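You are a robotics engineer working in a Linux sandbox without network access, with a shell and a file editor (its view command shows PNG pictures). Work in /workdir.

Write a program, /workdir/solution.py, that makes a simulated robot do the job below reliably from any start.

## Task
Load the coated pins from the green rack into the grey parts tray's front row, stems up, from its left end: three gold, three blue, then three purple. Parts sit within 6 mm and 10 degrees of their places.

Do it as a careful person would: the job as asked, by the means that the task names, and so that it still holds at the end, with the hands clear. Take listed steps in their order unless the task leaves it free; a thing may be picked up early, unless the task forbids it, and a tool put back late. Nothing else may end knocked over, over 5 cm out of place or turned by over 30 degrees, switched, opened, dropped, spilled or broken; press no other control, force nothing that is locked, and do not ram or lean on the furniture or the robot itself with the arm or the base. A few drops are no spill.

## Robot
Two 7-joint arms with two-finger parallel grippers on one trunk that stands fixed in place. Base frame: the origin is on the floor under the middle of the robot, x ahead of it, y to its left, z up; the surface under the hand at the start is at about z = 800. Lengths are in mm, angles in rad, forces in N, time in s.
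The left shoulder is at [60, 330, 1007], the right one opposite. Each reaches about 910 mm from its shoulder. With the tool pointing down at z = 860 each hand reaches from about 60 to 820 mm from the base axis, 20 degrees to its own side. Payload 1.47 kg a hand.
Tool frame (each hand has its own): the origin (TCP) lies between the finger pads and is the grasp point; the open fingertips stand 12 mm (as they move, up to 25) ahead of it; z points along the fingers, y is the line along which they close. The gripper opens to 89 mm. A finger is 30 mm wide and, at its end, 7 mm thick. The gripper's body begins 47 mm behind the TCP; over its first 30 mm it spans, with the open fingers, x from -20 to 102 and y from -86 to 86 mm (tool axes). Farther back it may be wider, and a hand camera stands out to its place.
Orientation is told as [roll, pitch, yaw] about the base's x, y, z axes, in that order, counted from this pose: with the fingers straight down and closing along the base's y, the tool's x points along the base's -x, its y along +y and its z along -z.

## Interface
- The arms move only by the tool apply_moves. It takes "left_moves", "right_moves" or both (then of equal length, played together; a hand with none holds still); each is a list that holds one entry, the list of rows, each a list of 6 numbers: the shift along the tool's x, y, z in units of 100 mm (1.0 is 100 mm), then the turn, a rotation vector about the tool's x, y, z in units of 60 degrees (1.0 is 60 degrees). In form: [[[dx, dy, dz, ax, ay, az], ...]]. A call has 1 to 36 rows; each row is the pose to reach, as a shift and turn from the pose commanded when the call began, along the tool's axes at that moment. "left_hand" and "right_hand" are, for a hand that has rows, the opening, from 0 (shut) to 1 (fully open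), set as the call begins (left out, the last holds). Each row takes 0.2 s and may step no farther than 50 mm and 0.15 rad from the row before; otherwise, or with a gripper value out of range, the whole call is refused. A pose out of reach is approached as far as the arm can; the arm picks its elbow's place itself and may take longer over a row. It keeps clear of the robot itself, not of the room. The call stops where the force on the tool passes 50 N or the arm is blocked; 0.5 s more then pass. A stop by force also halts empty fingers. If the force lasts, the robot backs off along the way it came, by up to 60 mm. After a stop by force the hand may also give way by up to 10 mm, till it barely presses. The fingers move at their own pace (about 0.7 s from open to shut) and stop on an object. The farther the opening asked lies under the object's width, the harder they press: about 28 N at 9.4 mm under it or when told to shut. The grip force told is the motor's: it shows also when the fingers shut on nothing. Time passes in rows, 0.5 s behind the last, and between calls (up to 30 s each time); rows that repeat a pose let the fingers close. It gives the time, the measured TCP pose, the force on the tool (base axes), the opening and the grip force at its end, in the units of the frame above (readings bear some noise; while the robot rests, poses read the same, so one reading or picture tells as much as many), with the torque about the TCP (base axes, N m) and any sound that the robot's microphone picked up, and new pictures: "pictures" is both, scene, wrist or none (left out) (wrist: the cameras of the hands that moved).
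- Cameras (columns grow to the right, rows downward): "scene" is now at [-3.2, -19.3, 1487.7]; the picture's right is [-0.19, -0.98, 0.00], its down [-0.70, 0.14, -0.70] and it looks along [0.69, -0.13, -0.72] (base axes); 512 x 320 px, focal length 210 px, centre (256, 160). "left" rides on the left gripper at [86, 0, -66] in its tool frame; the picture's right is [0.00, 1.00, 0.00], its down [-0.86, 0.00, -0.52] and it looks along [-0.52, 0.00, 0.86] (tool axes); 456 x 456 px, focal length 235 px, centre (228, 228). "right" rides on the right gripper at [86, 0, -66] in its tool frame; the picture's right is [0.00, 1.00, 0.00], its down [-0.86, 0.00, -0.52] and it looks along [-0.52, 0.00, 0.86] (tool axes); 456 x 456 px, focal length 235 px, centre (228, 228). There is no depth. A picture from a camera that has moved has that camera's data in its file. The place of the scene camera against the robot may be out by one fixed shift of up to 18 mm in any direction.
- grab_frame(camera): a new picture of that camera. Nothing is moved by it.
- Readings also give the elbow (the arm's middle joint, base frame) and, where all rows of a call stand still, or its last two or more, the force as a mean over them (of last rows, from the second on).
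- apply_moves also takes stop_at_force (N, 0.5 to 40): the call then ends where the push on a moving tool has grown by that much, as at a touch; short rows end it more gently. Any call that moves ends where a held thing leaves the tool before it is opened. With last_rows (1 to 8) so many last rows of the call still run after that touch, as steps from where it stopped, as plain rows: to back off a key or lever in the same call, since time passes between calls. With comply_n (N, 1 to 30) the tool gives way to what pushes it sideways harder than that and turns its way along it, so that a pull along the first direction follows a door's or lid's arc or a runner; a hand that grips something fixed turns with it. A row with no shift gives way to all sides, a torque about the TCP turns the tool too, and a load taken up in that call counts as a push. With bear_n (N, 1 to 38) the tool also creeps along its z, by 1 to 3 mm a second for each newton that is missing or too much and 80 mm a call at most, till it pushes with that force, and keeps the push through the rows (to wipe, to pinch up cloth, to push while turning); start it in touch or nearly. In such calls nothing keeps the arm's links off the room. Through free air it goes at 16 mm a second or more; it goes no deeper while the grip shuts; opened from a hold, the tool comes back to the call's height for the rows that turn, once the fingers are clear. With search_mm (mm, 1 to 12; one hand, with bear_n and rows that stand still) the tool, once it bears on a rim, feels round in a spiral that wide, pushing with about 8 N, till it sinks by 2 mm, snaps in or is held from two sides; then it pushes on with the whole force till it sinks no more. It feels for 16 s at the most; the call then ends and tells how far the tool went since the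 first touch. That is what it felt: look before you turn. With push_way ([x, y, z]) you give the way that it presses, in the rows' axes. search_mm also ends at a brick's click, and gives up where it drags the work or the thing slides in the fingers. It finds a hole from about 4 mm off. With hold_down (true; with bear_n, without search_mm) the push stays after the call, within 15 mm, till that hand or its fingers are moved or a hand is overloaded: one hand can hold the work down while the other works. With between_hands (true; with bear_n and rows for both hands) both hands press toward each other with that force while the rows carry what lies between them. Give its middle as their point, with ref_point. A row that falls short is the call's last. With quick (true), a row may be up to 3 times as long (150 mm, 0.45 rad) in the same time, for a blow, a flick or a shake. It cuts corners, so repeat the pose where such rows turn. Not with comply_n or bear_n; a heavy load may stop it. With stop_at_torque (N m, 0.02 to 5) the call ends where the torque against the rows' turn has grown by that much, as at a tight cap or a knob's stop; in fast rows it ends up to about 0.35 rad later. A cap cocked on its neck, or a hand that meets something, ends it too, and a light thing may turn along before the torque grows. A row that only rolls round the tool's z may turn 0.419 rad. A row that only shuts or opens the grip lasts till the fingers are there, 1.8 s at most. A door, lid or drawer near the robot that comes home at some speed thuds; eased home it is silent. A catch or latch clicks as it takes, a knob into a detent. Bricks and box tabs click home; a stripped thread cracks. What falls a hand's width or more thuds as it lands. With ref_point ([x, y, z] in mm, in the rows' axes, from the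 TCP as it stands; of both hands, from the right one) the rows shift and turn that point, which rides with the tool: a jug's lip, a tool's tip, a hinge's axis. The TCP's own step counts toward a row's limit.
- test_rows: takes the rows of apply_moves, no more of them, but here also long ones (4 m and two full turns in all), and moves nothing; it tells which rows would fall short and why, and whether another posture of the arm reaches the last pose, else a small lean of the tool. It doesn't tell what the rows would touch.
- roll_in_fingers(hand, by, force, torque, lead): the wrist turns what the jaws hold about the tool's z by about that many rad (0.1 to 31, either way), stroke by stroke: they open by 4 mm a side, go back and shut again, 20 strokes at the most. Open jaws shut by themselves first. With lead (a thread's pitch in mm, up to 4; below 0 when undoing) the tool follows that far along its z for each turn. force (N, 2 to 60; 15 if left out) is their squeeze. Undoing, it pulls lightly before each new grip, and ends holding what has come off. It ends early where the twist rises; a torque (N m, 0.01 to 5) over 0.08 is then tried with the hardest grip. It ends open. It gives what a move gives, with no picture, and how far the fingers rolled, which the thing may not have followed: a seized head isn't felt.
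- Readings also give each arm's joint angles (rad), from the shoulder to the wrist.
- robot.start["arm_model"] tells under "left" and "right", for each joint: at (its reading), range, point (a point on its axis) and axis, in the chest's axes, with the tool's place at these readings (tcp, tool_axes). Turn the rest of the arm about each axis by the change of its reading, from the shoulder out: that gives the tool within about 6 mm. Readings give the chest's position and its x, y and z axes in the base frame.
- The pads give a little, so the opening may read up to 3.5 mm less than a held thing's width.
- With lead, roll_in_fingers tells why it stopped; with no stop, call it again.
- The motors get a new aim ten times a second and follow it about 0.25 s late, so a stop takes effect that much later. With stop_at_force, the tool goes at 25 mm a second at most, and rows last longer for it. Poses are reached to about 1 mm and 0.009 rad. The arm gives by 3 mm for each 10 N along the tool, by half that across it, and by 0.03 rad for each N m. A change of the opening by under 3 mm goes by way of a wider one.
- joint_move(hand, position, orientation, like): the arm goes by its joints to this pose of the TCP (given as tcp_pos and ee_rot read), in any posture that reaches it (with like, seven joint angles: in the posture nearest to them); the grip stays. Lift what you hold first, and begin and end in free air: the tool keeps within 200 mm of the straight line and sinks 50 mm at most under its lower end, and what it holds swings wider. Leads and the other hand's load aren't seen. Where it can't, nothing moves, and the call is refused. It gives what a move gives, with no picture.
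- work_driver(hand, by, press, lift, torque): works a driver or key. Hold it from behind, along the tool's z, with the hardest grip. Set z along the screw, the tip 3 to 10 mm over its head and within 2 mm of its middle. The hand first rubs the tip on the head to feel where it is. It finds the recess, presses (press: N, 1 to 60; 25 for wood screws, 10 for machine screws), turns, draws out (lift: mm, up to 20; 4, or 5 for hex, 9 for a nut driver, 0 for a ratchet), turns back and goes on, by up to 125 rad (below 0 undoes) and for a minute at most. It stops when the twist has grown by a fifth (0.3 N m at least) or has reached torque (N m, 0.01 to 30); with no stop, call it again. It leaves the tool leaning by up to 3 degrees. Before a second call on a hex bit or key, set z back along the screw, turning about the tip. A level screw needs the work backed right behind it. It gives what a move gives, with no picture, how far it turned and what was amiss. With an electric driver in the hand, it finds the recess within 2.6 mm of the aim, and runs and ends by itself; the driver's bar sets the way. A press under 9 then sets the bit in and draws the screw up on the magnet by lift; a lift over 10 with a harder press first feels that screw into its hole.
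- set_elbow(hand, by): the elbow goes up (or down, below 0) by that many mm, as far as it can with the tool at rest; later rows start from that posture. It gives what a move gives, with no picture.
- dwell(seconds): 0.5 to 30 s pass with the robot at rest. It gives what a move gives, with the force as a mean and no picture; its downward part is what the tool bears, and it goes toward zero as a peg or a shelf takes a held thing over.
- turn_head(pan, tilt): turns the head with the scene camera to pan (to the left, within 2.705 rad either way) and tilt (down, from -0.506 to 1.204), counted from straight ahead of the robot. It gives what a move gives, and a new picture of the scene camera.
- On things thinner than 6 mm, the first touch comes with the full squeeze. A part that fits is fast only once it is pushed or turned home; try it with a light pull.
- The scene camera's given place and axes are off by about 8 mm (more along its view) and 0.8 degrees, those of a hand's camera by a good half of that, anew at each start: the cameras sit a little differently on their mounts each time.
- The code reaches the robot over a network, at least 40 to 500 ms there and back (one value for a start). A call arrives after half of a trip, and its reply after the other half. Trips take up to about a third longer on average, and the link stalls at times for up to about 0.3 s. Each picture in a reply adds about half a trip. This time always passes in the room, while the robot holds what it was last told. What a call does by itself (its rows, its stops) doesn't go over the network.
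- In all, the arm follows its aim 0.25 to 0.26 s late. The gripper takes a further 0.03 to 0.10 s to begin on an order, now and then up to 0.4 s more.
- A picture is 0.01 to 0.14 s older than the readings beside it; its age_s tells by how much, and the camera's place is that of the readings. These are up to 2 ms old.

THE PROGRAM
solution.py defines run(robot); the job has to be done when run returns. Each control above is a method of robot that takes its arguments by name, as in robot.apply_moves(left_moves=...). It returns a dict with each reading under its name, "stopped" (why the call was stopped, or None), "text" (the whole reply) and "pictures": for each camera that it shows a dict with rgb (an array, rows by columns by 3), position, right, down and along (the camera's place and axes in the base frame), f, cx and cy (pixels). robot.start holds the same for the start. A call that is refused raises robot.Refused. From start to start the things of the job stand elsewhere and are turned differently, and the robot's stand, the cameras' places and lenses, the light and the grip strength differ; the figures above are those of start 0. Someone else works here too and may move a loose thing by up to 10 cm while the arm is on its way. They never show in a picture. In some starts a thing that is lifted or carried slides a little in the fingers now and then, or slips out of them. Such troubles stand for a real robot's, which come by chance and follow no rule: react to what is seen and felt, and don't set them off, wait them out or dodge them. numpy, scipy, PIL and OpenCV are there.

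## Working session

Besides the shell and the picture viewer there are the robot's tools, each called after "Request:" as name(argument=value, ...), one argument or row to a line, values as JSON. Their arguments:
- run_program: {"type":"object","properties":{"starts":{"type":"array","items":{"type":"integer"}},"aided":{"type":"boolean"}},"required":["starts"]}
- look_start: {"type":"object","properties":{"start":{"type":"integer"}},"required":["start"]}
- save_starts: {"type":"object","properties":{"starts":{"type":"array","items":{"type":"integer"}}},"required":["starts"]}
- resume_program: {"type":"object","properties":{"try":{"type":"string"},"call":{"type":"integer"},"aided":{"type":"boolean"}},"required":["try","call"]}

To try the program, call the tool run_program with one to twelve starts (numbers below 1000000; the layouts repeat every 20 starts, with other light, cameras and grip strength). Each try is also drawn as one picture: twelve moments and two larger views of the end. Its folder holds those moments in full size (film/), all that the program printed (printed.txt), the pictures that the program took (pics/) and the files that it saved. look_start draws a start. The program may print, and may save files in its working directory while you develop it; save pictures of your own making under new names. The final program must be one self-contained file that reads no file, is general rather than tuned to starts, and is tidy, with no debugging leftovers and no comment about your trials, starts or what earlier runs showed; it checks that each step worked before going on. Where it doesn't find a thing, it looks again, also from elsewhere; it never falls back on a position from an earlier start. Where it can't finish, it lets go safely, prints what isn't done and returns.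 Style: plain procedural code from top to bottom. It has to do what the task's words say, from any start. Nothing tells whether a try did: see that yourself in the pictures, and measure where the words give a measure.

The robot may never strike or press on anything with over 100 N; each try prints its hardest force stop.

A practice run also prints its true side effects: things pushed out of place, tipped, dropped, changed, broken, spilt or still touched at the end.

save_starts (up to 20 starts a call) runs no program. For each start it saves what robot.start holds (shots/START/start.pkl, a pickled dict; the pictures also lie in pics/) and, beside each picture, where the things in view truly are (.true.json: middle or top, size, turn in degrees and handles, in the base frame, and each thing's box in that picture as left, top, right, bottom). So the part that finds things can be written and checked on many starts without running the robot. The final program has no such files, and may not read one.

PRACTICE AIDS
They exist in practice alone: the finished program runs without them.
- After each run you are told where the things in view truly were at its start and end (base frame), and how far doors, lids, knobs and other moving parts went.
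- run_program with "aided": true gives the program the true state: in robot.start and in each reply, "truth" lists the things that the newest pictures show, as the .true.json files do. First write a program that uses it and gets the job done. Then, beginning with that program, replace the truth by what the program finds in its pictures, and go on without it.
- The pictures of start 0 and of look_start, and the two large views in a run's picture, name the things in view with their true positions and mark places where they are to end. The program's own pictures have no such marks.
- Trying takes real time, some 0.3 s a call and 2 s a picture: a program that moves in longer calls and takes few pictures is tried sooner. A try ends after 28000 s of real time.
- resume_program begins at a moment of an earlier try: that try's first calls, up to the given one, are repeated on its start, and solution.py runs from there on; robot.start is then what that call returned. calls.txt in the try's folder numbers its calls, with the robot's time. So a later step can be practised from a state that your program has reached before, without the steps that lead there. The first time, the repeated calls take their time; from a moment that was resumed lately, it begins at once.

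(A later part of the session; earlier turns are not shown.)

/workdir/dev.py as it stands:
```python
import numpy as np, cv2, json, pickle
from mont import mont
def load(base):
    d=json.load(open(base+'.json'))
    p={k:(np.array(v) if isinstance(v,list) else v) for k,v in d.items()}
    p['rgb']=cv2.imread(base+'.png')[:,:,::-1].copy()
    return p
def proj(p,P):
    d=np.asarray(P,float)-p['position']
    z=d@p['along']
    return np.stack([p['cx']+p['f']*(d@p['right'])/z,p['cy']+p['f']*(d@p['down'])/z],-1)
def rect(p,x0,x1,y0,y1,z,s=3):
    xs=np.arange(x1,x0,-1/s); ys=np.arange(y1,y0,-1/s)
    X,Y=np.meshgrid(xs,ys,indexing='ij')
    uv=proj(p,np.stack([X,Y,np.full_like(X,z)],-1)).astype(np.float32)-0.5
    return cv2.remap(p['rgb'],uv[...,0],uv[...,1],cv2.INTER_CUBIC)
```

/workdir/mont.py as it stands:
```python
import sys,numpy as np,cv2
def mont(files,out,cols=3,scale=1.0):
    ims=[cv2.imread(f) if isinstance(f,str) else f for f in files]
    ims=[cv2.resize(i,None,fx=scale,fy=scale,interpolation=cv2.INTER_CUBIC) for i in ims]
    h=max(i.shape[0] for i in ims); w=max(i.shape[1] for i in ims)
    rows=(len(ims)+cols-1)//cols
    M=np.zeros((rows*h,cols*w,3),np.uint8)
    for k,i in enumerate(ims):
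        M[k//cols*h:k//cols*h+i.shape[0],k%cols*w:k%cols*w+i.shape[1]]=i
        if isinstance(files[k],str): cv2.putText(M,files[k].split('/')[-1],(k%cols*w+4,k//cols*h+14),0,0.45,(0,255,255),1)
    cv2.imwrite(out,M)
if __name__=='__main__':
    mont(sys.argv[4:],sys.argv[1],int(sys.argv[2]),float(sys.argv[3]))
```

Request:
run_program(
  starts=[0,1,2,3,4,6],
  aided=true,
)

```text
start 0: the program ran to its end; ended at 32 s after 16 calls; force stops 0; side effects: none; picture: runs/005_start0/film.png
truly, at the start (base frame, mm): coated pin middle [612.0, 21.0, 840.0], turned -90.0 degrees; coated pin middle [544.0, 21.0, 840.0], turned -90.0 degrees; coated pin middle [680.0, 21.0, 840.0], turned -90.0 degrees; coated pin middle [578.0, 21.0, 840.0], turned -90.0 degrees; coated pin middle [646.0, 21.0, 840.0], turned -90.0 degrees; coated pin middle [544.0, -13.0, 840.0], turned -90.0 degrees; coated pin middle [578.0, -13.0, 840.0], turned -90.0 degrees; coated pin middle [646.0, -13.0, 840.0], turned -90.0 degrees; coated pin middle [612.0, -13.0, 840.0], turned -90.0 degrees; parts tray middle [660.0, -256.0, 820.0], turned -89.0 degrees; pin rack middle [615.0, 120.0, 812.0], turned -90.0 degrees; steel pin middle [724.0, -260.0, 855.0], turned -171.0 degrees; steel pin middle [724.0, -281.0, 855.0], turned -134.0 degrees; steel pin middle [723.0, -240.0, 855.0], turned 152.0 degrees; steel pin middle [723.0, -220.0, 855.0], turned 115.0 degrees; steel pin middle [723.0, -199.0, 855.0], turned 78.0 degrees
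truly, at the end (base frame, mm): coated pin middle [612.0, 21.0, 840.0], turned -90.0 degrees; coated pin middle [544.0, 21.0, 840.0], turned -90.0 degrees; coated pin middle [680.0, 21.0, 840.0], turned -90.0 degrees; coated pin middle [578.0, 21.0, 840.0], turned -90.0 degrees; coated pin middle [646.0, 21.0, 840.0], turned -90.0 degrees; coated pin middle [544.0, -13.0, 840.0], turned -90.0 degrees; coated pin middle [578.0, -13.0, 840.0], turned -90.0 degrees; coated pin middle [646.0, -13.0, 840.0], turned -90.0 degrees; coated pin middle [612.0, -13.0, 840.0], turned -90.0 degrees; infeed rack middle [612.0, 4.0, 812.0], turned -90.0 degrees; pin rack middle [615.0, 120.0, 812.0], turned -90.0 degrees; scorched pin middle [722.0, -138.0, 855.0], turned -33.0 degrees; steel pin middle [722.0, -159.0, 855.0], turned 4.0 degrees; steel pin middle [753.0, -138.0, 855.0], turned -43.0 degrees; steel pin middle [754.0, -158.0, 855.0], turned -6.0 degrees; parts tray middle [660.0, -256.0, 820.0], turned -89.0 degrees
ht [ 570. -200.  980.] -> [536.8, -199.7, 980.0] [-0.052, 0.176, 1.038] None F [-1.0, 0.6, 0.6] el [329.4, -452.1, 1044.9] op 88.6 0.0 [2.574, -1.546, -0.988, 1.682, -1.513, 2.328, -3.06] [('right hand out of reach, approached as far as the arm can', 'row 1 (row 1: joint 7 at its end (1 is at the shoulder); short by 2.0 mm and 0.122 rad)')]
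7 right [ 540. -200.  930.] -> [536.8, -199.7, 980.0] [-0.052, 0.176, 1.038] None F [0.7, 0.3, 0.3] el [329.4, -452.1, 1044.9] op 88.6 0.1 [2.574, -1.546, -0.988, 1.682, -1.513, 2.328, -3.06] [('right hand out of reach, approached as far as the arm can', 'row 1 (row 1: joint 7 at its end (1 is at the shoulder); short by 3.0 mm and 0.122 rad)')]
8 right [ 540. -200.  930.] -> [538.8, -199.4, 943.7] [0.093, 0.434, -0.832] stopped in row 18 (right hand): the arm was blocked; the commanded pose is now the measured one F [0.0, 1.4, 0.7] el [290.1, -518.6, 982.5] op 88.6 0.0 [2.299, -1.738, -1.054, 1.733, -1.216, 1.929, -1.272] []
9 right [560. -80. 960.] -> [559.3, -80.6, 959.8] [0.0, 0.525, -3.138] None F [1.0, -0.5, -0.5] el [300.8, -480.7, 1101.7] op 88.6 0.0 [2.412, -1.302, -1.278, 2.087, -1.709, 1.588, 1.379] []
10 right [580.   4. 960.] -> [580.4, 5.2, 959.7] [0.0, 0.526, -3.136] None F [-0.5, -0.6, 0.0] el [330.8, -395.0, 1105.2] op 88.6 0.2 [2.717, -1.265, -1.374, 1.824, -1.744, 1.599, 1.408] []
11 right [580.   4. 930.] -> [579.5, 3.7, 930.2] [0.002, 0.257, 3.138] None F [0.6, 0.0, 0.0] el [342.1, -374.4, 1088.4] op 88.6 0.0 [2.801, -1.319, -1.391, 1.621, -1.557, 1.667, 1.295] []
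12 right [680.  21. 930.] -> [681.2, 20.9, 930.9] [-0.005, 0.525, -3.142] None F [-0.3, 0.7, -0.2] el [347.4, -344.9, 1080.6] op 88.6 0.1 [2.909, -1.332, -1.501, 1.435, -1.834, 1.482, 1.218] []
13 right [600.  21. 940.] -> [598.6, 21.2, 939.6] [0.003, 0.527, 2.62] None F [0.5, 0.0, -0.5] el [338.9, -312.3, 1107.8] op 88.6 0.1 [3.026, -1.23, -1.508, 1.489, -1.744, 1.824, 1.833] []
14 right [600.  21. 940.] -> [600.8, 21.1, 940.3] [0.0, 0.522, -2.623] None F [0.0, -0.8, 0.0] el [335.8, -424.8, 1061.1] op 88.6 0.0 [2.641, -1.412, -1.375, 1.822, -1.752, 1.363, 0.845] []
15 right [544.  21. 930.] -> [543.8, 21.4, 929.9] [-0.007, 0.525, 3.14] None F [0.4, -0.8, 1.1] el [333.7, -394.2, 1098.7] op 25.0 0.0 [2.726, -1.279, -1.403, 1.929, -1.765, 1.595, 1.525] []
16 right [544.  21. 930.] -> [543.7, 20.4, 929.9] [0.003, 0.524, -3.138] None F [-0.3, -0.1, 0.0] el [336.0, -393.6, 1102.3] op 11.5 0.0 [2.73, -1.276, -1.405, 1.925, -1.759, 1.6, 1.522] []

start 1: the program ran to its end; ended at 41 s after 16 calls; force stops 0; side effects: none; picture: runs/005_start1/film.png
truly, at the start (base frame, mm): coated pin middle [612.0, 171.0, 840.0], turned -90.0 degrees; coated pin middle [544.0, 171.0, 840.0], turned -90.0 degrees; coated pin middle [680.0, 171.0, 840.0], turned -90.0 degrees; coated pin middle [578.0, 171.0, 840.0], turned -90.0 degrees; coated pin middle [646.0, 171.0, 840.0], turned -90.0 degrees; coated pin middle [544.0, 137.0, 840.0], turned -90.0 degrees; coated pin middle [578.0, 137.0, 840.0], turned -90.0 degrees; coated pin middle [646.0, 137.0, 840.0], turned -90.0 degrees; coated pin middle [612.0, 137.0, 840.0], turned -90.0 degrees; parts tray middle [660.0, -106.0, 820.0], turned -89.0 degrees; pin rack middle [615.0, 270.0, 812.0], turned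 -90.0 degrees; steel pin middle [724.0, -110.0, 855.0], turned -171.0 degrees; steel pin middle [723.0, -90.0, 855.0], turned 152.0 degrees; steel pin middle [724.0, -131.0, 855.0], turned -134.0 degrees; steel pin middle [723.0, -70.0, 855.0], turned 115.0 degrees; steel pin middle [723.0, -49.0, 855.0], turned 78.0 degrees
truly, at the end (base frame, mm): coated pin middle [612.0, 171.0, 840.0], turned -90.0 degrees; coated pin middle [544.0, 171.0, 840.0], turned -90.0 degrees; coated pin middle [680.0, 171.0, 840.0], turned -90.0 degrees; coated pin middle [578.0, 171.0, 840.0], turned -90.0 degrees; coated pin middle [646.0, 171.0, 840.0], turned -90.0 degrees; coated pin middle [544.0, 137.0, 840.0], turned -90.0 degrees; coated pin middle [578.0, 137.0, 840.0], turned -90.0 degrees; coated pin middle [646.0, 137.0, 840.0], turned -90.0 degrees; coated pin middle [612.0, 137.0, 840.0], turned -90.0 degrees; infeed rack middle [612.0, 154.0, 812.0], turned -90.0 degrees; pin rack middle [615.0, 270.0, 812.0], turned -90.0 degrees; scorched pin middle [722.0, 12.0, 855.0], turned -33.0 degrees; steel pin middle [722.0, -9.0, 855.0], turned 4.0 degrees; steel pin middle [753.0, 12.0, 855.0], turned -43.0 degrees; steel pin middle [722.0, -29.0, 855.0], turned 41.0 degrees; steel pin middle [754.0, -8.0, 855.0], turned -6.0 degrees
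.3, 1242.0] op 89.0 0.1 [1.45, 0.572, -1.173, 1.695, 0.826, 1.222, -1.504] []
4 left [540.   0. 920.] -> [538.9, 0.1, 919.9] [-0.003, 0.26, 1.571] None F [0.2, -0.2, 0.3] el [135.1, 157.9, 1238.3] op 89.0 0.0 [1.435, 0.599, -1.117, 1.765, 0.871, 1.133, -1.55] []
5 left [570.   0. 930.] -> [571.5, -0.1, 929.3] [0.005, 0.517, 3.136] None F [0.0, 0.5, 0.5] el [46.7, 76.8, 1158.7] op 89.0 0.0 [1.838, 1.0, -1.47, 1.923, 1.052, 0.785, 0.009] []
6 left [570.   0. 980.] -> [570.2, -0.0, 979.5] [-0.005, 0.525, 3.141] None F [-0.2, 0.0, -1.1] el [41.1, 80.8, 1170.1] op 89.0 0.1 [1.868, 0.984, -1.574, 1.876, 0.974, 0.881, 0.052] []
7 left [540.   0. 930.] -> [540.9, -0.3, 930.2] [0.002, 0.0, -3.136] None F [-0.5, -0.3, -0.5] el [126.3, 97.3, 1182.1] op 89.0 0.1 [1.508, 0.894, -1.353, 1.55, 0.881, 1.414, 0.096] []
8 left [540.   0. 930.] -> [539.3, -0.0, 930.1] [-0.002, 0.174, -2.358] None F [-0.4, -0.3, -0.1] el [94.0, 69.2, 1147.7] op 89.0 0.1 [1.635, 1.061, -1.513, 1.59, 0.925, 1.4, 0.874] []
9 left [560.  70. 960.] -> [559.8, 69.9, 960.4] [-0.002, 0.524, 3.142] None F [0.3, -0.7, 0.3] el [26.7, 99.4, 1189.1] op 89.0 0.1 [1.943, 0.909, -1.614, 2.096, 1.016, 0.768, -0.108] []
10 left [580. 154. 960.] -> [579.4, 154.7, 959.7] [0.007, 0.524, -3.138] None F [-1.0, -0.9, 0.1] el [51.6, 116.7, 1213.6] op 89.0 0.1 [1.857, 0.806, -1.644, 2.182, 1.058, 0.705, -0.328] []
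11 left [580. 154. 930.] -> [580.0, 152.8, 930.5] [-0.004, 0.262, 3.14] None F [-0.1, -0.3, 0.2] el [101.5, 120.3, 1212.4] op 89.0 0.1 [1.63, 0.782, -1.517, 1.995, 0.904, 0.981, -0.243] []
12 left [680. 171. 930.] -> [680.4, 171.2, 928.2] [0.004, 0.263, 3.14] None F [0.3, -0.4, 0.4] el [197.7, 131.6, 1183.0] op 89.0 0.1 [1.182, 0.887, -1.286, 1.604, 0.946, 1.075, -0.262] []
13 left [600. 171. 940.] -> [600.8, 169.7, 942.1] [0.0, 0.525, 2.618] None F [0.3, 0.0, -0.5] el [106.6, 191.4, 1267.6] op 89.0 0.1 [1.618, 0.464, -1.44, 2.154, 1.093, 0.639, -1.031] []
14 left [600. 171. 940.] -> [599.9, 171.8, 939.2] [-0.003, 0.525, -2.618] None F [0.4, 0.1, 0.2] el [79.4, 65.7, 1146.7] op 89.0 0.0 [1.7, 1.073, -1.593, 2.025, 0.949, 0.873, 0.309] []
15 left [544. 171. 930.] -> [544.3, 171.6, 929.7] [0.005, 0.524, -3.14] None F [0.3, 0.2, -0.8] el [29.1, 123.5, 1218.1] op 24.6 0.0 [1.981, 0.778, -1.67, 2.347, 1.119, 0.606, -0.391] []
16 left [544. 171. 930.] -> [544.3, 170.8, 931.0] [-0.005, 0.525, 3.138] None F [-0.3, -0.4, -0.4] el [26.7, 123.7, 1218.1] op 11.2 0.1 [1.983, 0.787, -1.672, 2.344, 1.11, 0.611, -0.382] []

start 2: the program ran to its end; ended at 34 s after 16 calls; force stops 0; side effects: none; picture: runs/005_start2/film.png
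truly, at the start (base frame, mm): coated pin middle [662.0, 71.0, 840.0], turned -90.0 degrees; coated pin middle [594.0, 71.0, 840.0], turned -90.0 degrees; coated pin middle [730.0, 71.0, 840.0], turned -90.0 degrees; coated pin middle [628.0, 71.0, 840.0], turned -90.0 degrees; coated pin middle [696.0, 71.0, 840.0], turned -90.0 degrees; coated pin middle [594.0, 37.0, 840.0], turned -90.0 degrees; coated pin middle [628.0, 37.0, 840.0], turned -90.0 degrees; coated pin middle [696.0, 37.0, 840.0], turned -90.0 degrees; coated pin middle [662.0, 37.0, 840.0], turned -90.0 degrees; parts tray middle [710.0, -206.0, 820.0], turned -89.0 degrees; steel pin middle [773.0, -170.0, 855.0], turned 115.0 degrees; steel pin middle [773.0, -149.0, 855.0], turned 78.0 degrees; steel pin middle [773.0, -190.0, 855.0], turned 152.0 degrees; steel pin middle [772.0, -129.0, 855.0], turned 41.0 degrees; steel pin middle [774.0, -210.0, 855.0], turned -171.0 degrees; pin rack middle [665.0, 170.0, 812.0], turned -90.0 degrees
truly, at the end (base frame, mm): coated pin middle [662.0, 71.0, 840.0], turned -90.0 degrees; coated pin middle [594.0, 71.0, 840.0], turned -90.0 degrees; coated pin middle [730.0, 71.0, 840.0], turned -90.0 degrees; coated pin middle [628.0, 71.0, 840.0], turned -90.0 degrees; coated pin middle [696.0, 71.0, 840.0], turned -90.0 degrees; coated pin middle [594.0, 37.0, 840.0], turned -90.0 degrees; coated pin middle [628.0, 37.0, 840.0], turned -90.0 degrees; coated pin middle [696.0, 37.0, 840.0], turned -90.0 degrees; coated pin middle [662.0, 37.0, 840.0], turned -90.0 degrees; infeed rack middle [662.0, 54.0, 812.0], turned -90.0 degrees; pin rack middle [665.0, 170.0, 812.0], turned -90.0 degrees; scorched pin middle [772.0, -88.0, 855.0], turned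 -33.0 degrees; steel pin middle [772.0, -109.0, 855.0], turned 4.0 degrees; steel pin middle [803.0, -88.0, 855.0], turned -43.0 degrees; steel pin middle [804.0, -108.0, 855.0], turned -6.0 degrees; steel pin middle [835.0, -87.0, 855.0], turned -53.0 degrees
 (row 1: joint 7 at its end (1 is at the shoulder); short by 3.0 mm and 0.122 rad)')]
6 right [ 620. -150.  980.] -> [585.6, -150.8, 983.9] [-0.054, 0.159, 0.934] None F [0.4, -0.3, 0.4] el [343.7, -399.4, 1079.1] op 88.8 0.1 [-0.405, 1.401, 2.016, 1.388, -1.515, 2.199, -3.058] [('right hand out of reach, approached as far as the arm can', 'row 1 (row 1: joint 7 at its end (1 is at the shoulder); short by 2.0 mm and 0.122 rad)')]
7 right [ 590. -150.  930.] -> [585.6, -150.8, 983.9] [-0.054, 0.159, 0.934] None F [0.3, -0.6, -0.1] el [343.7, -399.4, 1079.1] op 88.8 0.1 [-0.405, 1.401, 2.016, 1.388, -1.515, 2.199, -3.058] [('right hand out of reach, approached as far as the arm can', 'row 1 (row 1: joint 7 at its end (1 is at the shoulder); short by 3.0 mm and 0.122 rad)')]
8 right [ 590. -150.  930.] -> [589.1, -149.6, 930.0] [0.0, 0.525, -1.567] None F [-0.3, 0.4, 0.5] el [287.3, -518.5, 975.9] op 88.8 0.0 [-0.862, 1.751, 1.977, 1.801, -1.337, 1.583, -0.618] []
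9 right [610. -30. 960.] -> [610.7, -30.5, 959.0] [0.003, 0.522, -3.141] None F [-0.2, 0.5, 0.1] el [335.9, -415.5, 1074.7] op 88.8 0.0 [-0.476, 1.379, 1.831, 1.813, -1.834, 1.658, 1.312] []
10 right [630.  54. 960.] -> [630.3, 54.9, 959.5] [0.003, 0.522, -3.141] None F [1.0, -0.1, -0.1] el [350.1, -326.6, 1080.1] op 88.8 0.0 [-0.175, 1.353, 1.759, 1.503, -1.874, 1.648, 1.299] []
11 right [630.  54. 930.] -> [629.6, 53.3, 930.7] [-0.004, 0.26, 3.14] None F [0.2, 0.0, -0.9] el [349.7, -298.9, 1071.1] op 88.8 0.1 [-0.073, 1.391, 1.772, 1.253, -1.703, 1.714, 1.166] []
12 right [730.  71. 930.] -> [729.4, 71.0, 930.5] [0.005, 0.527, -3.14] None F [0.0, 0.1, -0.4] el [343.2, -253.4, 1059.5] op 88.8 0.1 [0.094, 1.403, 1.662, 0.955, -1.944, 1.48, 1.045] []
13 right [650.  71. 940.] -> [650.7, 70.6, 940.0] [-0.007, 0.524, 2.614] None F [-0.2, -0.2, -0.4] el [327.2, -229.4, 1079.3] op 88.8 0.1 [0.175, 1.323, 1.635, 1.042, -1.918, 1.817, 1.653] []
14 right [650.  71. 940.] -> [649.8, 71.6, 939.8] [-0.004, 0.525, -2.618] None F [0.7, -0.4, -1.0] el [355.3, -351.7, 1048.6] op 88.8 0.1 [-0.26, 1.468, 1.773, 1.51, -1.829, 1.386, 0.74] []
15 right [594.  71. 930.] -> [594.4, 71.4, 930.4] [0.007, 0.52, -3.134] None F [-0.7, -0.7, -0.7] el [352.0, -329.5, 1078.4] op 24.7 0.0 [-0.178, 1.36, 1.717, 1.611, -1.871, 1.639, 1.405] []
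16 right [594.  71. 930.] -> [594.3, 71.4, 930.6] [-0.003, 0.522, 3.135] None F [-0.3, 0.4, 0.3] el [351.7, -332.4, 1074.8] op 11.7 0.1 [-0.182, 1.375, 1.731, 1.618, -1.887, 1.648, 1.414] []

start 3: the program ran to its end; ended at 40 s after 16 calls; force stops 0; side effects: none; picture: runs/005_start3/film.png
truly, at the start (base frame, mm): coated pin middle [662.0, 171.0, 840.0], turned -90.0 degrees; coated pin middle [594.0, 171.0, 840.0], turned -90.0 degrees; coated pin middle [730.0, 171.0, 840.0], turned -90.0 degrees; coated pin middle [628.0, 171.0, 840.0], turned -90.0 degrees; coated pin middle [696.0, 171.0, 840.0], turned -90.0 degrees; coated pin middle [594.0, 137.0, 840.0], turned -90.0 degrees; coated pin middle [628.0, 137.0, 840.0], turned -90.0 degrees; coated pin middle [696.0, 137.0, 840.0], turned -90.0 degrees; coated pin middle [662.0, 137.0, 840.0], turned -90.0 degrees; parts tray middle [710.0, -106.0, 820.0], turned -89.0 degrees
truly, at the end (base frame, mm): coated pin middle [662.0, 171.0, 840.0], turned -90.0 degrees; coated pin middle [594.0, 171.0, 840.0], turned -90.0 degrees; coated pin middle [730.0, 171.0, 840.0], turned -90.0 degrees; coated pin middle [628.0, 171.0, 840.0], turned -90.0 degrees; coated pin middle [696.0, 171.0, 840.0], turned -90.0 degrees; coated pin middle [594.0, 137.0, 840.0], turned -90.0 degrees; coated pin middle [628.0, 137.0, 840.0], turned -90.0 degrees; coated pin middle [696.0, 137.0, 840.0], turned -90.0 degrees; coated pin middle [662.0, 137.0, 840.0], turned -90.0 degrees; infeed rack middle [662.0, 154.0, 812.0], turned -90.0 degrees; pin rack middle [665.0, 270.0, 812.0], turned -90.0 degrees; scorched pin middle [772.0, 12.0, 855.0], turned -33.0 degrees; steel pin middle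 [772.0, -9.0, 855.0], turned 4.0 degrees; steel pin middle [803.0, 12.0, 855.0], turned -43.0 degrees; steel pin middle [804.0, -8.0, 855.0], turned -6.0 degrees; parts tray middle [710.0, -106.0, 820.0], turned -89.0 degrees
88.6 0.0 [0.949, 0.511, -0.611, 1.504, 0.578, 1.157, -1.379] []
4 left [590.   0. 920.] -> [590.2, 0.8, 920.7] [0.002, 0.26, 1.571] None F [-0.5, 0.5, 0.3] el [193.9, 194.6, 1232.5] op 88.6 0.0 [0.937, 0.543, -0.583, 1.564, 0.604, 1.077, -1.415] []
5 left [620.   0. 930.] -> [619.5, -0.6, 929.9] [-0.002, 0.52, 3.142] None F [0.8, 0.8, -0.3] el [111.0, 121.7, 1205.1] op 88.6 0.2 [1.546, 0.731, -1.129, 1.803, 0.606, 0.595, 0.244] []
6 left [620.   0. 980.] -> [618.6, 0.0, 980.3] [0.005, 0.527, -3.138] None F [0.2, 0.0, -0.7] el [104.8, 128.7, 1220.3] op 88.6 0.0 [1.602, 0.693, -1.232, 1.758, 0.569, 0.695, 0.253] []
7 left [590.   0. 930.] -> [592.2, 0.3, 929.9] [-0.005, 0.002, 3.137] None F [0.0, -0.5, -0.2] el [187.6, 135.7, 1192.8] op 88.6 0.0 [1.169, 0.78, -0.951, 1.332, 0.623, 1.339, 0.218] []
8 left [590.   0. 930.] -> [589.0, 0.3, 929.1] [0.003, 0.169, -2.352] None F [0.1, 0.1, 0.7] el [156.9, 107.5, 1181.3] op 88.6 0.0 [1.365, 0.866, -1.157, 1.412, 0.649, 1.276, 1.012] []
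9 left [610.  70. 960.] -> [610.6, 69.2, 960.6] [-0.002, 0.525, 3.14] None F [0.2, 0.3, -0.2] el [96.4, 157.7, 1247.0] op 88.6 0.1 [1.646, 0.56, -1.269, 1.983, 0.524, 0.545, 0.162] []
10 left [630. 154. 960.] -> [630.1, 153.8, 960.8] [-0.002, 0.525, 3.14] None F [0.0, 0.7, -0.1] el [116.3, 190.0, 1260.7] op 88.6 0.1 [1.538, 0.459, -1.278, 2.061, 0.534, 0.482, -0.016] []
11 left [630. 154. 930.] -> [628.9, 155.1, 928.8] [0.003, 0.262, -3.14] None F [-0.3, -0.4, -0.3] el [156.0, 180.6, 1244.2] op 88.6 0.1 [1.267, 0.541, -1.098, 1.847, 0.557, 0.833, -0.042] []
12 left [730. 171. 930.] -> [730.2, 171.3, 931.5] [-0.002, 0.258, -3.142] None F [-0.5, -0.5, -0.8] el [244.3, 179.7, 1192.0] op 88.6 0.0 [0.855, 0.808, -0.918, 1.351, 0.665, 1.03, -0.093] []
13 left [650. 171. 940.] -> [650.0, 169.6, 938.6] [-0.002, 0.527, 2.614] None F [0.4, -0.1, 0.2] el [159.0, 239.7, 1274.5] op 88.6 0.0 [1.031, 0.33, -0.831, 2.007, 0.803, 0.508, -0.873] []
14 left [650. 171. 940.] -> [650.5, 171.9, 940.1] [0.0, 0.524, -2.618] None F [0.1, 0.6, 0.3] el [132.6, 115.6, 1200.1] op 88.6 0.0 [1.47, 0.815, -1.335, 1.873, 0.597, 0.716, 0.513] []
15 left [594. 171. 930.] -> [594.6, 170.7, 930.0] [-0.003, 0.517, -3.138] None F [-0.4, 0.0, -0.3] el [98.3, 195.7, 1269.0] op 24.8 0.1 [1.679, 0.422, -1.368, 2.234, 0.572, 0.379, -0.052] []
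16 left [594. 171. 930.] -> [593.8, 171.3, 929.9] [0.007, 0.525, 3.14] None F [0.5, -1.0, -0.1] el [98.3, 199.1, 1273.3] op 11.5 0.0 [1.684, 0.405, -1.37, 2.248, 0.576, 0.354, -0.068] []

start 4: the program ran to its end; ended at 41 s after 16 calls; force stops 0; side effects: none; picture: runs/005_start4/film.png
truly, at the start (base frame, mm): coated pin middle [612.0, 21.0, 840.0], turned -90.0 degrees; coated pin middle [544.0, 21.0, 840.0], turned -90.0 degrees; coated pin middle [680.0, 21.0, 840.0], turned -90.0 degrees; coated pin middle [578.0, 21.0, 840.0], turned -90.0 degrees; coated pin middle [646.0, 21.0, 840.0], turned -90.0 degrees; coated pin middle [544.0, -13.0, 840.0], turned -90.0 degrees; coated pin middle [578.0, -13.0, 840.0], turned -90.0 degrees; coated pin middle [646.0, -13.0, 840.0], turned -90.0 degrees; coated pin middle [612.0, -13.0, 840.0], turned -90.0 degrees; pin rack middle [615.0, 120.0, 812.0], turned -90.0 degrees; parts tray middle [660.0, -256.0, 820.0], turned -89.0 degrees; infeed rack middle [612.0, 4.0, 812.0], turned -90.0 degrees; steel pin middle [723.0, -240.0, 855.0], turned 152.0 degrees; steel pin middle [723.0, -220.0, 855.0], turned 115.0 degrees; steel pin middle [724.0, -260.0, 855.0], turned -171.0 degrees; steel pin middle [723.0, -199.0, 855.0], turned 78.0 degrees
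truly, at the end (base frame, mm): coated pin middle [612.0, 21.0, 840.0], turned -90.0 degrees; coated pin middle [544.0, 21.0, 840.0], turned -90.0 degrees; coated pin middle [680.0, 21.0, 840.0], turned -90.0 degrees; coated pin middle [578.0, 21.0, 840.0], turned -90.0 degrees; coated pin middle [646.0, 21.0, 840.0], turned -90.0 degrees; coated pin middle [544.0, -13.0, 840.0], turned -90.0 degrees; coated pin middle [578.0, -13.0, 840.0], turned -90.0 degrees; coated pin middle [646.0, -13.0, 840.0], turned -90.0 degrees; coated pin middle [612.0, -13.0, 840.0], turned -90.0 degrees; infeed rack middle [612.0, 4.0, 812.0], turned -90.0 degrees; pin rack middle [615.0, 120.0, 812.0], turned -90.0 degrees; scorched pin middle [722.0, -138.0, 855.0], turned -33.0 degrees; steel pin middle [722.0, -159.0, 855.0], turned 4.0 degrees; steel pin middle [753.0, -138.0, 855.0], turned -43.0 degrees; steel pin middle [722.0, -179.0, 855.0], turned 41.0 degrees; steel pin middle [754.0, -158.0, 855.0], turned -6.0 degrees
ight [ 570. -200.  980.] -> [538.9, -201.1, 979.1] [-0.049, 0.181, 1.031] None F [0.1, -0.3, 1.1] el [333.3, -447.2, 1035.6] op 88.9 0.1 [2.59, -1.567, -0.969, 1.672, -1.538, 2.353, -3.06] [('right hand out of reach, approached as far as the arm can', 'row 1 (row 1: joint 7 at its end (1 is at the shoulder); short by 1.0 mm and 0.122 rad)')]
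7 right [ 540. -200.  930.] -> [538.9, -201.1, 979.1] [-0.049, 0.181, 1.031] None F [-1.7, -0.8, 0.8] el [333.3, -447.2, 1035.6] op 88.9 0.1 [2.59, -1.567, -0.969, 1.672, -1.538, 2.353, -3.06] [('right hand out of reach, approached as far as the arm can', 'row 1 (row 1: joint 7 at its end (1 is at the shoulder); short by 3.0 mm and 0.122 rad)')]
8 right [ 540. -200.  930.] -> [538.4, -199.6, 942.1] [0.094, 0.438, -0.836] stopped in row 18 (right hand): the arm was blocked; the commanded pose is now the measured one F [0.5, -1.5, -0.6] el [288.5, -521.4, 983.3] op 88.9 0.1 [2.293, -1.744, -1.058, 1.738, -1.216, 1.923, -1.271] []
9 right [560. -80. 960.] -> [559.4, -79.4, 960.0] [-0.004, 0.52, 3.14] None F [0.4, -0.2, 0.5] el [299.2, -475.8, 1097.6] op 88.9 0.0 [2.417, -1.306, -1.276, 2.08, -1.707, 1.593, 1.382] []
10 right [580.   4. 960.] -> [579.7, 3.3, 958.5] [0.0, 0.527, -3.141] None F [0.1, 0.3, -0.4] el [333.7, -398.5, 1108.0] op 88.9 0.0 [2.71, -1.264, -1.375, 1.834, -1.747, 1.597, 1.415] []
11 right [580.   4. 930.] -> [579.9, 4.9, 931.5] [0.0, 0.262, -3.138] None F [-0.3, -0.4, -0.4] el [340.2, -376.6, 1089.6] op 88.9 0.1 [2.8, -1.318, -1.391, 1.623, -1.56, 1.662, 1.29] []
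12 right [680.  21. 930.] -> [681.2, 21.5, 928.3] [0.007, 0.518, 3.14] None F [-0.4, -0.5, -0.5] el [347.7, -341.7, 1081.5] op 88.9 0.1 [2.922, -1.326, -1.513, 1.421, -1.826, 1.487, 1.22] []
13 right [600.  21. 940.] -> [599.2, 19.5, 940.7] [-0.004, 0.525, 2.616] None F [0.9, -0.6, 0.5] el [338.4, -311.0, 1109.8] op 88.9 0.0 [3.016, -1.223, -1.51, 1.497, -1.737, 1.812, 1.836] []
14 right [600.  21. 940.] -> [600.9, 20.8, 940.8] [0.003, 0.525, -2.613] None F [-0.2, -0.5, 0.0] el [336.8, -424.7, 1065.4] op 88.9 0.1 [2.635, -1.4, -1.384, 1.824, -1.744, 1.349, 0.838] []
15 right [544.  21. 930.] -> [543.9, 20.8, 930.6] [-0.005, 0.52, 3.136] None F [-0.9, 0.7, -0.9] el [336.6, -394.8, 1097.9] op 24.7 0.0 [2.728, -1.281, -1.4, 1.923, -1.761, 1.602, 1.525] []
16 right [544.  21. 930.] -> [543.8, 21.1, 929.9] [-0.004, 0.529, 3.138] None F [-0.3, -0.9, 0.0] el [331.9, -395.4, 1100.2] op 11.6 0.1 [2.728, -1.279, -1.405, 1.929, -1.768, 1.599, 1.531] []

start 6: the program ran to its end; ended at 37 s after 16 calls; force stops 0; side effects: none; picture: runs/005_start6/film.png
truly, at the start (base frame, mm): coated pin middle [662.0, 71.0, 840.0], turned -90.0 degrees; coated pin middle [594.0, 71.0, 840.0], turned -90.0 degrees; coated pin middle [730.0, 71.0, 840.0], turned -90.0 degrees; coated pin middle [628.0, 71.0, 840.0], turned -90.0 degrees; coated pin middle [696.0, 71.0, 840.0], turned -90.0 degrees; coated pin middle [594.0, 37.0, 840.0], turned -90.0 degrees; coated pin middle [628.0, 37.0, 840.0], turned -90.0 degrees; coated pin middle [696.0, 37.0, 840.0], turned -90.0 degrees; coated pin middle [662.0, 37.0, 840.0], turned -90.0 degrees; pin rack middle [665.0, 170.0, 812.0], turned -90.0 degrees; infeed rack middle [662.0, 54.0, 812.0], turned -90.0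 degrees; parts tray middle [710.0, -206.0, 820.0], turned -89.0 degrees
truly, at the end (base frame, mm): coated pin middle [662.0, 71.0, 840.0], turned -90.0 degrees; coated pin middle [594.0, 71.0, 840.0], turned -90.0 degrees; coated pin middle [730.0, 71.0, 840.0], turned -90.0 degrees; coated pin middle [628.0, 71.0, 840.0], turned -90.0 degrees; coated pin middle [696.0, 71.0, 840.0], turned -90.0 degrees; coated pin middle [594.0, 37.0, 840.0], turned -90.0 degrees; coated pin middle [628.0, 37.0, 840.0], turned -90.0 degrees; coated pin middle [696.0, 37.0, 840.0], turned -90.0 degrees; coated pin middle [662.0, 37.0, 840.0], turned -90.0 degrees; infeed rack middle [662.0, 54.0, 812.0], turned -90.0 degrees; pin rack middle [665.0, 170.0, 812.0], turned -90.0 degrees; scorched pin middle [772.0, -88.0, 855.0], turned -33.0 degrees; steel pin middle [772.0, -109.0, 855.0], turned 4.0 degrees; steel pin middle [803.0, -88.0, 855.0], turned -43.0 degrees; steel pin middle [772.0, -129.0, 855.0], turned 41.0 degrees; steel pin middle [804.0, -108.0, 855.0], turned -6.0 degrees
w 1 (row 1: joint 7 at its end (1 is at the shoulder); short by 3.0 mm and 0.122 rad)')]
6 right [ 620. -150.  980.] -> [585.5, -152.2, 980.3] [-0.052, 0.159, 0.942] None F [-0.5, -0.7, 0.2] el [344.7, -398.6, 1060.3] op 88.7 0.0 [-0.379, 1.473, 2.094, 1.403, -1.602, 2.264, -3.061] [('right hand out of reach, approached as far as the arm can', 'row 1 (row 1: joint 7 at its end (1 is at the shoulder); short by 2.0 mm and 0.122 rad)')]
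7 right [ 590. -150.  930.] -> [585.5, -152.2, 980.3] [-0.054, 0.159, 0.943] None F [0.3, 0.2, -0.5] el [342.8, -397.6, 1062.8] op 88.7 0.0 [-0.379, 1.473, 2.094, 1.403, -1.602, 2.264, -3.061] [('right hand out of reach, approached as far as the arm can', 'row 1 (row 1: joint 7 at its end (1 is at the shoulder); short by 3.0 mm and 0.122 rad)')]
8 right [ 590. -150.  930.] -> [590.3, -150.7, 931.8] [-0.003, 0.524, -1.574] None F [0.1, 0.2, -0.9] el [285.6, -524.3, 979.0] op 88.7 0.0 [-0.867, 1.726, 1.965, 1.794, -1.318, 1.569, -0.618] []
9 right [610. -30. 960.] -> [610.8, -29.4, 960.0] [-0.002, 0.518, 3.138] None F [-0.3, -0.1, -0.1] el [333.6, -416.1, 1082.8] op 88.7 0.1 [-0.48, 1.354, 1.817, 1.806, -1.808, 1.635, 1.318] []
10 right [630.  54. 960.] -> [631.1, 54.3, 957.7] [0.003, 0.527, -3.142] None F [1.2, -0.5, 0.2] el [345.8, -328.7, 1084.7] op 88.7 0.0 [-0.182, 1.333, 1.735, 1.506, -1.857, 1.623, 1.306] []
11 right [630.  54. 930.] -> [628.4, 53.9, 929.0] [-0.002, 0.262, 3.138] None F [0.0, 0.3, 0.1] el [347.9, -299.6, 1072.0] op 88.7 0.0 [-0.079, 1.374, 1.745, 1.26, -1.679, 1.696, 1.175] []
12 right [730.  71. 930.] -> [729.4, 70.6, 931.7] [0.0, 0.525, -3.135] None F [-0.1, 1.1, 0.4] el [342.6, -250.1, 1063.6] op 88.7 0.0 [0.086, 1.395, 1.649, 0.965, -1.923, 1.47, 1.045] []
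13 right [650.  71. 940.] -> [650.5, 72.3, 939.2] [0.002, 0.526, 2.616] None F [-0.2, 0.0, -0.7] el [328.8, -225.8, 1084.9] op 88.7 0.0 [0.192, 1.314, 1.613, 1.021, -1.904, 1.812, 1.649] []
14 right [650.  71. 940.] -> [649.9, 69.8, 941.7] [0.002, 0.523, -2.62] None F [-0.8, -0.3, -0.1] el [352.2, -354.4, 1055.7] op 88.7 0.1 [-0.267, 1.435, 1.747, 1.508, -1.798, 1.367, 0.747] []
15 right [594.  71. 930.] -> [593.4, 70.7, 929.0] [0.002, 0.521, -3.14] None F [1.0, -0.2, 0.3] el [347.0, -332.1, 1078.0] op 24.8 0.1 [-0.188, 1.346, 1.703, 1.621, -1.854, 1.62, 1.415] []
16 right [594.  71. 930.] -> [594.6, 71.4, 930.0] [-0.009, 0.52, 3.14] None F [0.3, 0.2, -0.2] el [348.5, -333.6, 1082.8] op 11.8 0.0 [-0.19, 1.346, 1.705, 1.618, -1.855, 1.611, 1.415] []
```

```bash
cd /workdir; python3 mont.py m.png 4 1 $(ls runs/005_start1/pics/*left.png | sed -n 2,20p); cat runs/005_start0/calls.txt | sed -n 7,9p; ls runs/005_start0/film runs/005_start0/pics | tr '\n' ' '
```

```text
7 10.3 s apply_moves
8 14.4 s apply_moves
9 19.2 s apply_moves
runs/005_start0/film: 00_0s.png 01_4s.png 02_4s.png 03_10s.png 04_14s.png 05_14s.png 06_21s.png 07_21s.png 08_24s.png 09_31s.png 10_31s.png 11_32s.png  runs/005_start0/pics: 000_left.json 000_left.png 000_right.json 000_right.png 000_scene.json 000_scene.png 002_right.json 002_right.png 002_scene.json 002_scene.png 003_right.json 003_right.png 004_right.json 004_right.png 005_right.json 005_right.png 006_right.json 006_right.png 008_right.json 008_right.png 009_right.json 009_right.png 009_scene.json 009_scene.png 010_right.json 010_right.png 011_right.json 011_right.png 013_right.json 013_right.png 014_right.json 014_right.png 014_scene.json 014_scene.png 015_right.json 015_right.png 016_right.json 016_right.png 017_right.json 017_right.png 019_right.json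 019_right.png 
```

View /workdir/m.png

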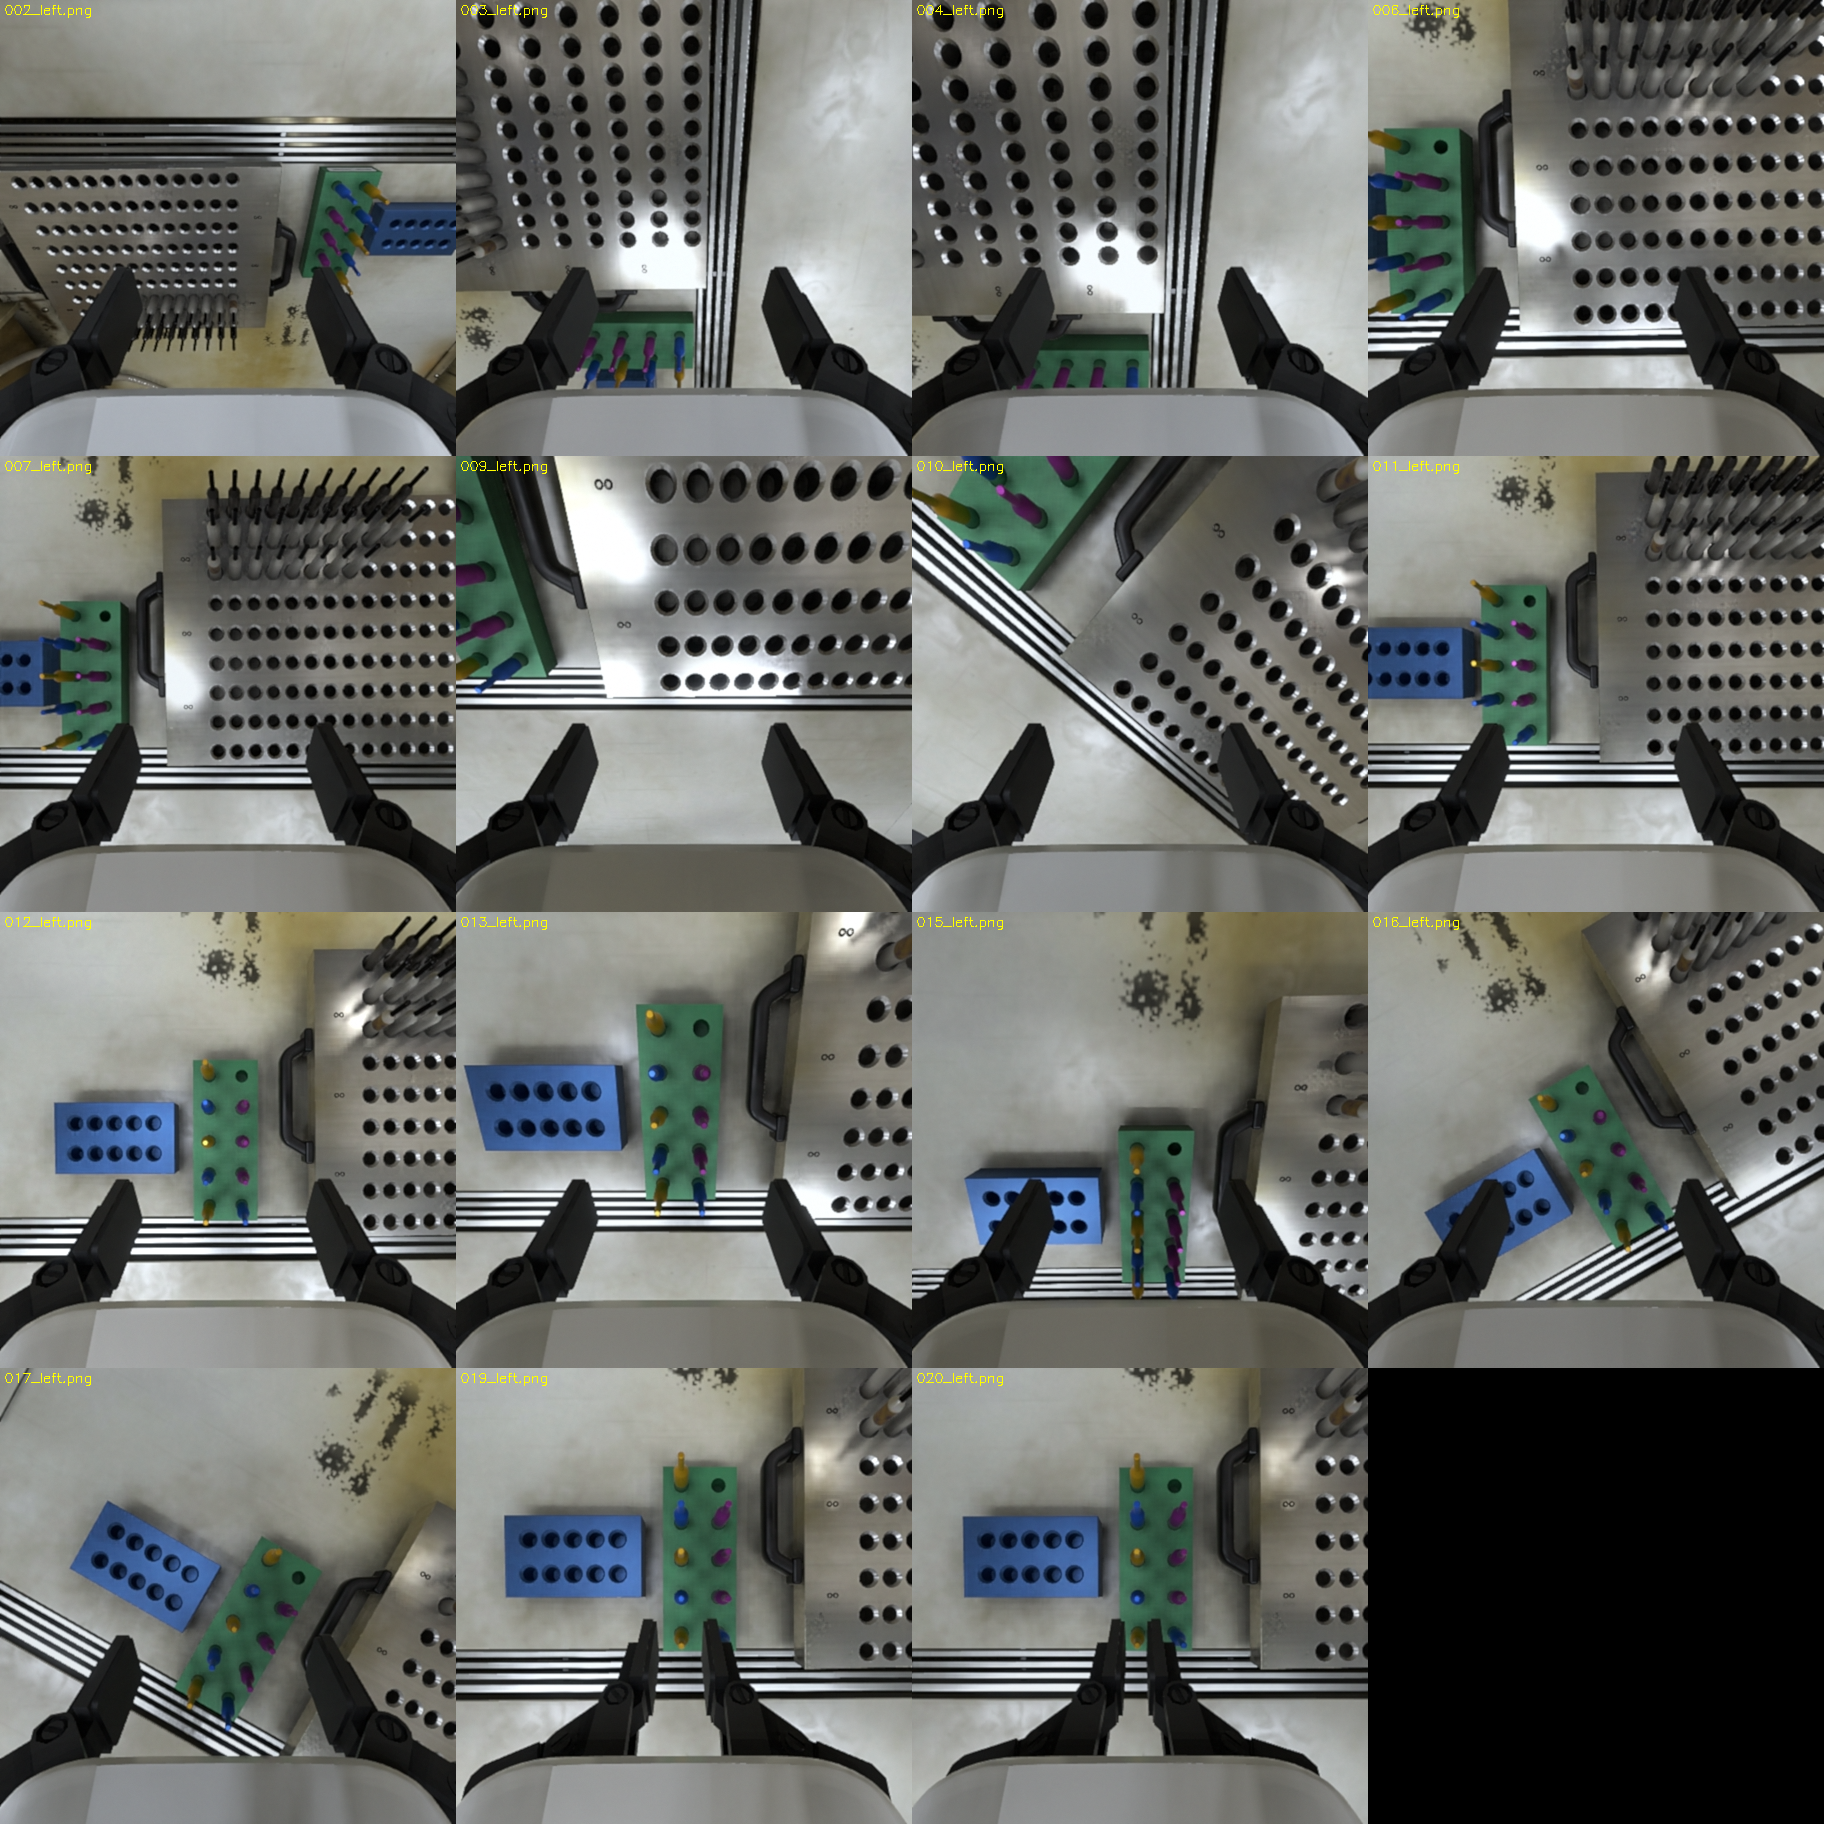

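View /workdir/runs/005_start0/film.png

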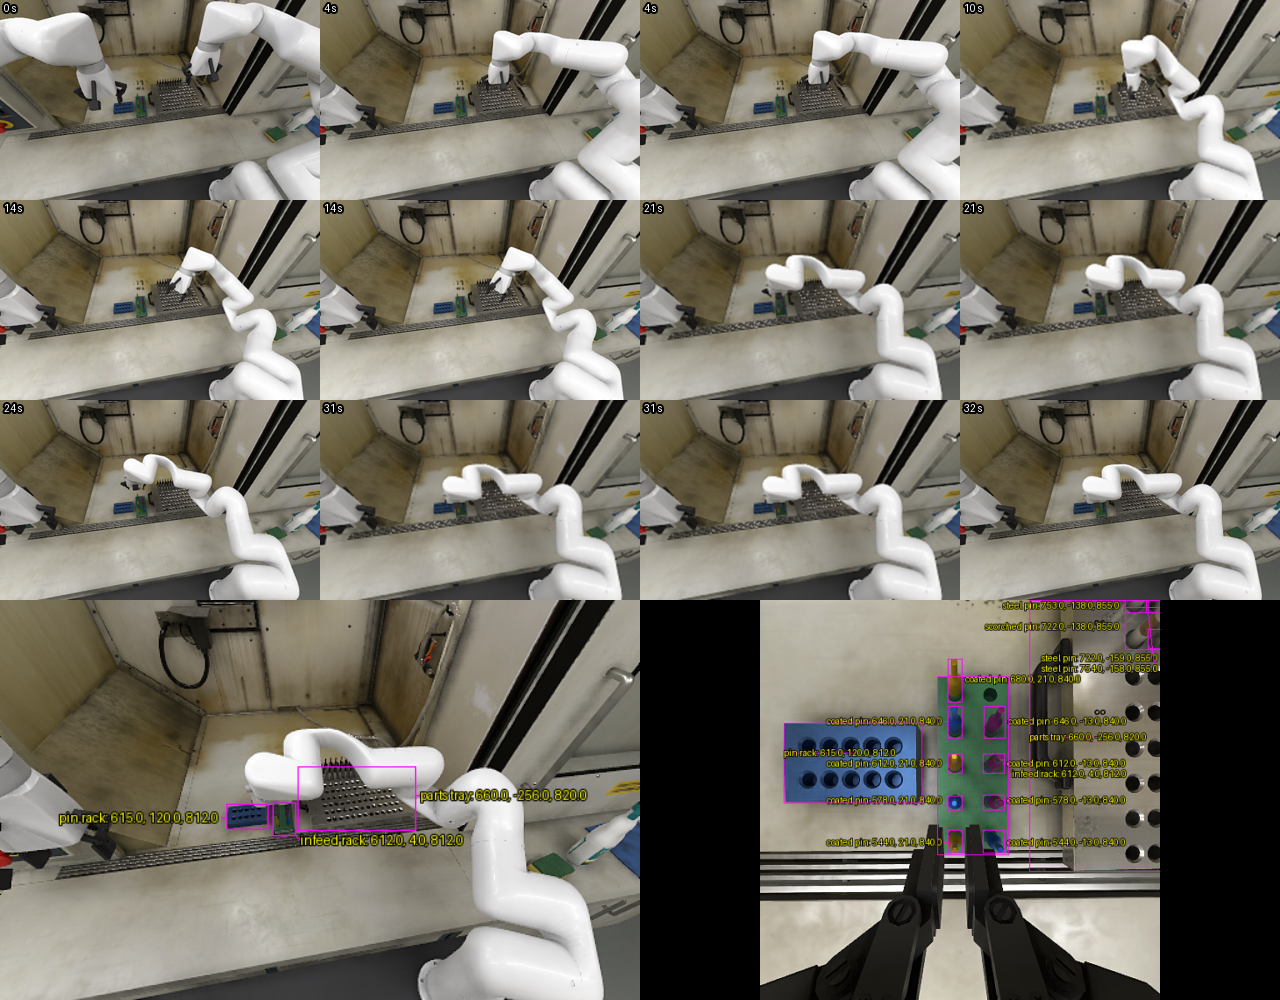

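```bash
cd /workdir; python3 - <<'E'
from dev import *
ims=[]
for r,n,dx,dy in [('005_start1','004_left',0,150),('005_start1','006_left',0,150),('005_start1','009_left',0,150),('005_start3','004_left',50,150),('005_start2','009_right',50,50),('003_start0','012_right',0,0)]:
    ims.append(rect(load(f'runs/{r}/pics/{n}'),515+dx,615+dx,-220+dy,-120+dy,835,6)[:,:,::-1].copy())
mont(ims,'m.png',3)
E
```

```text
(no output)
```

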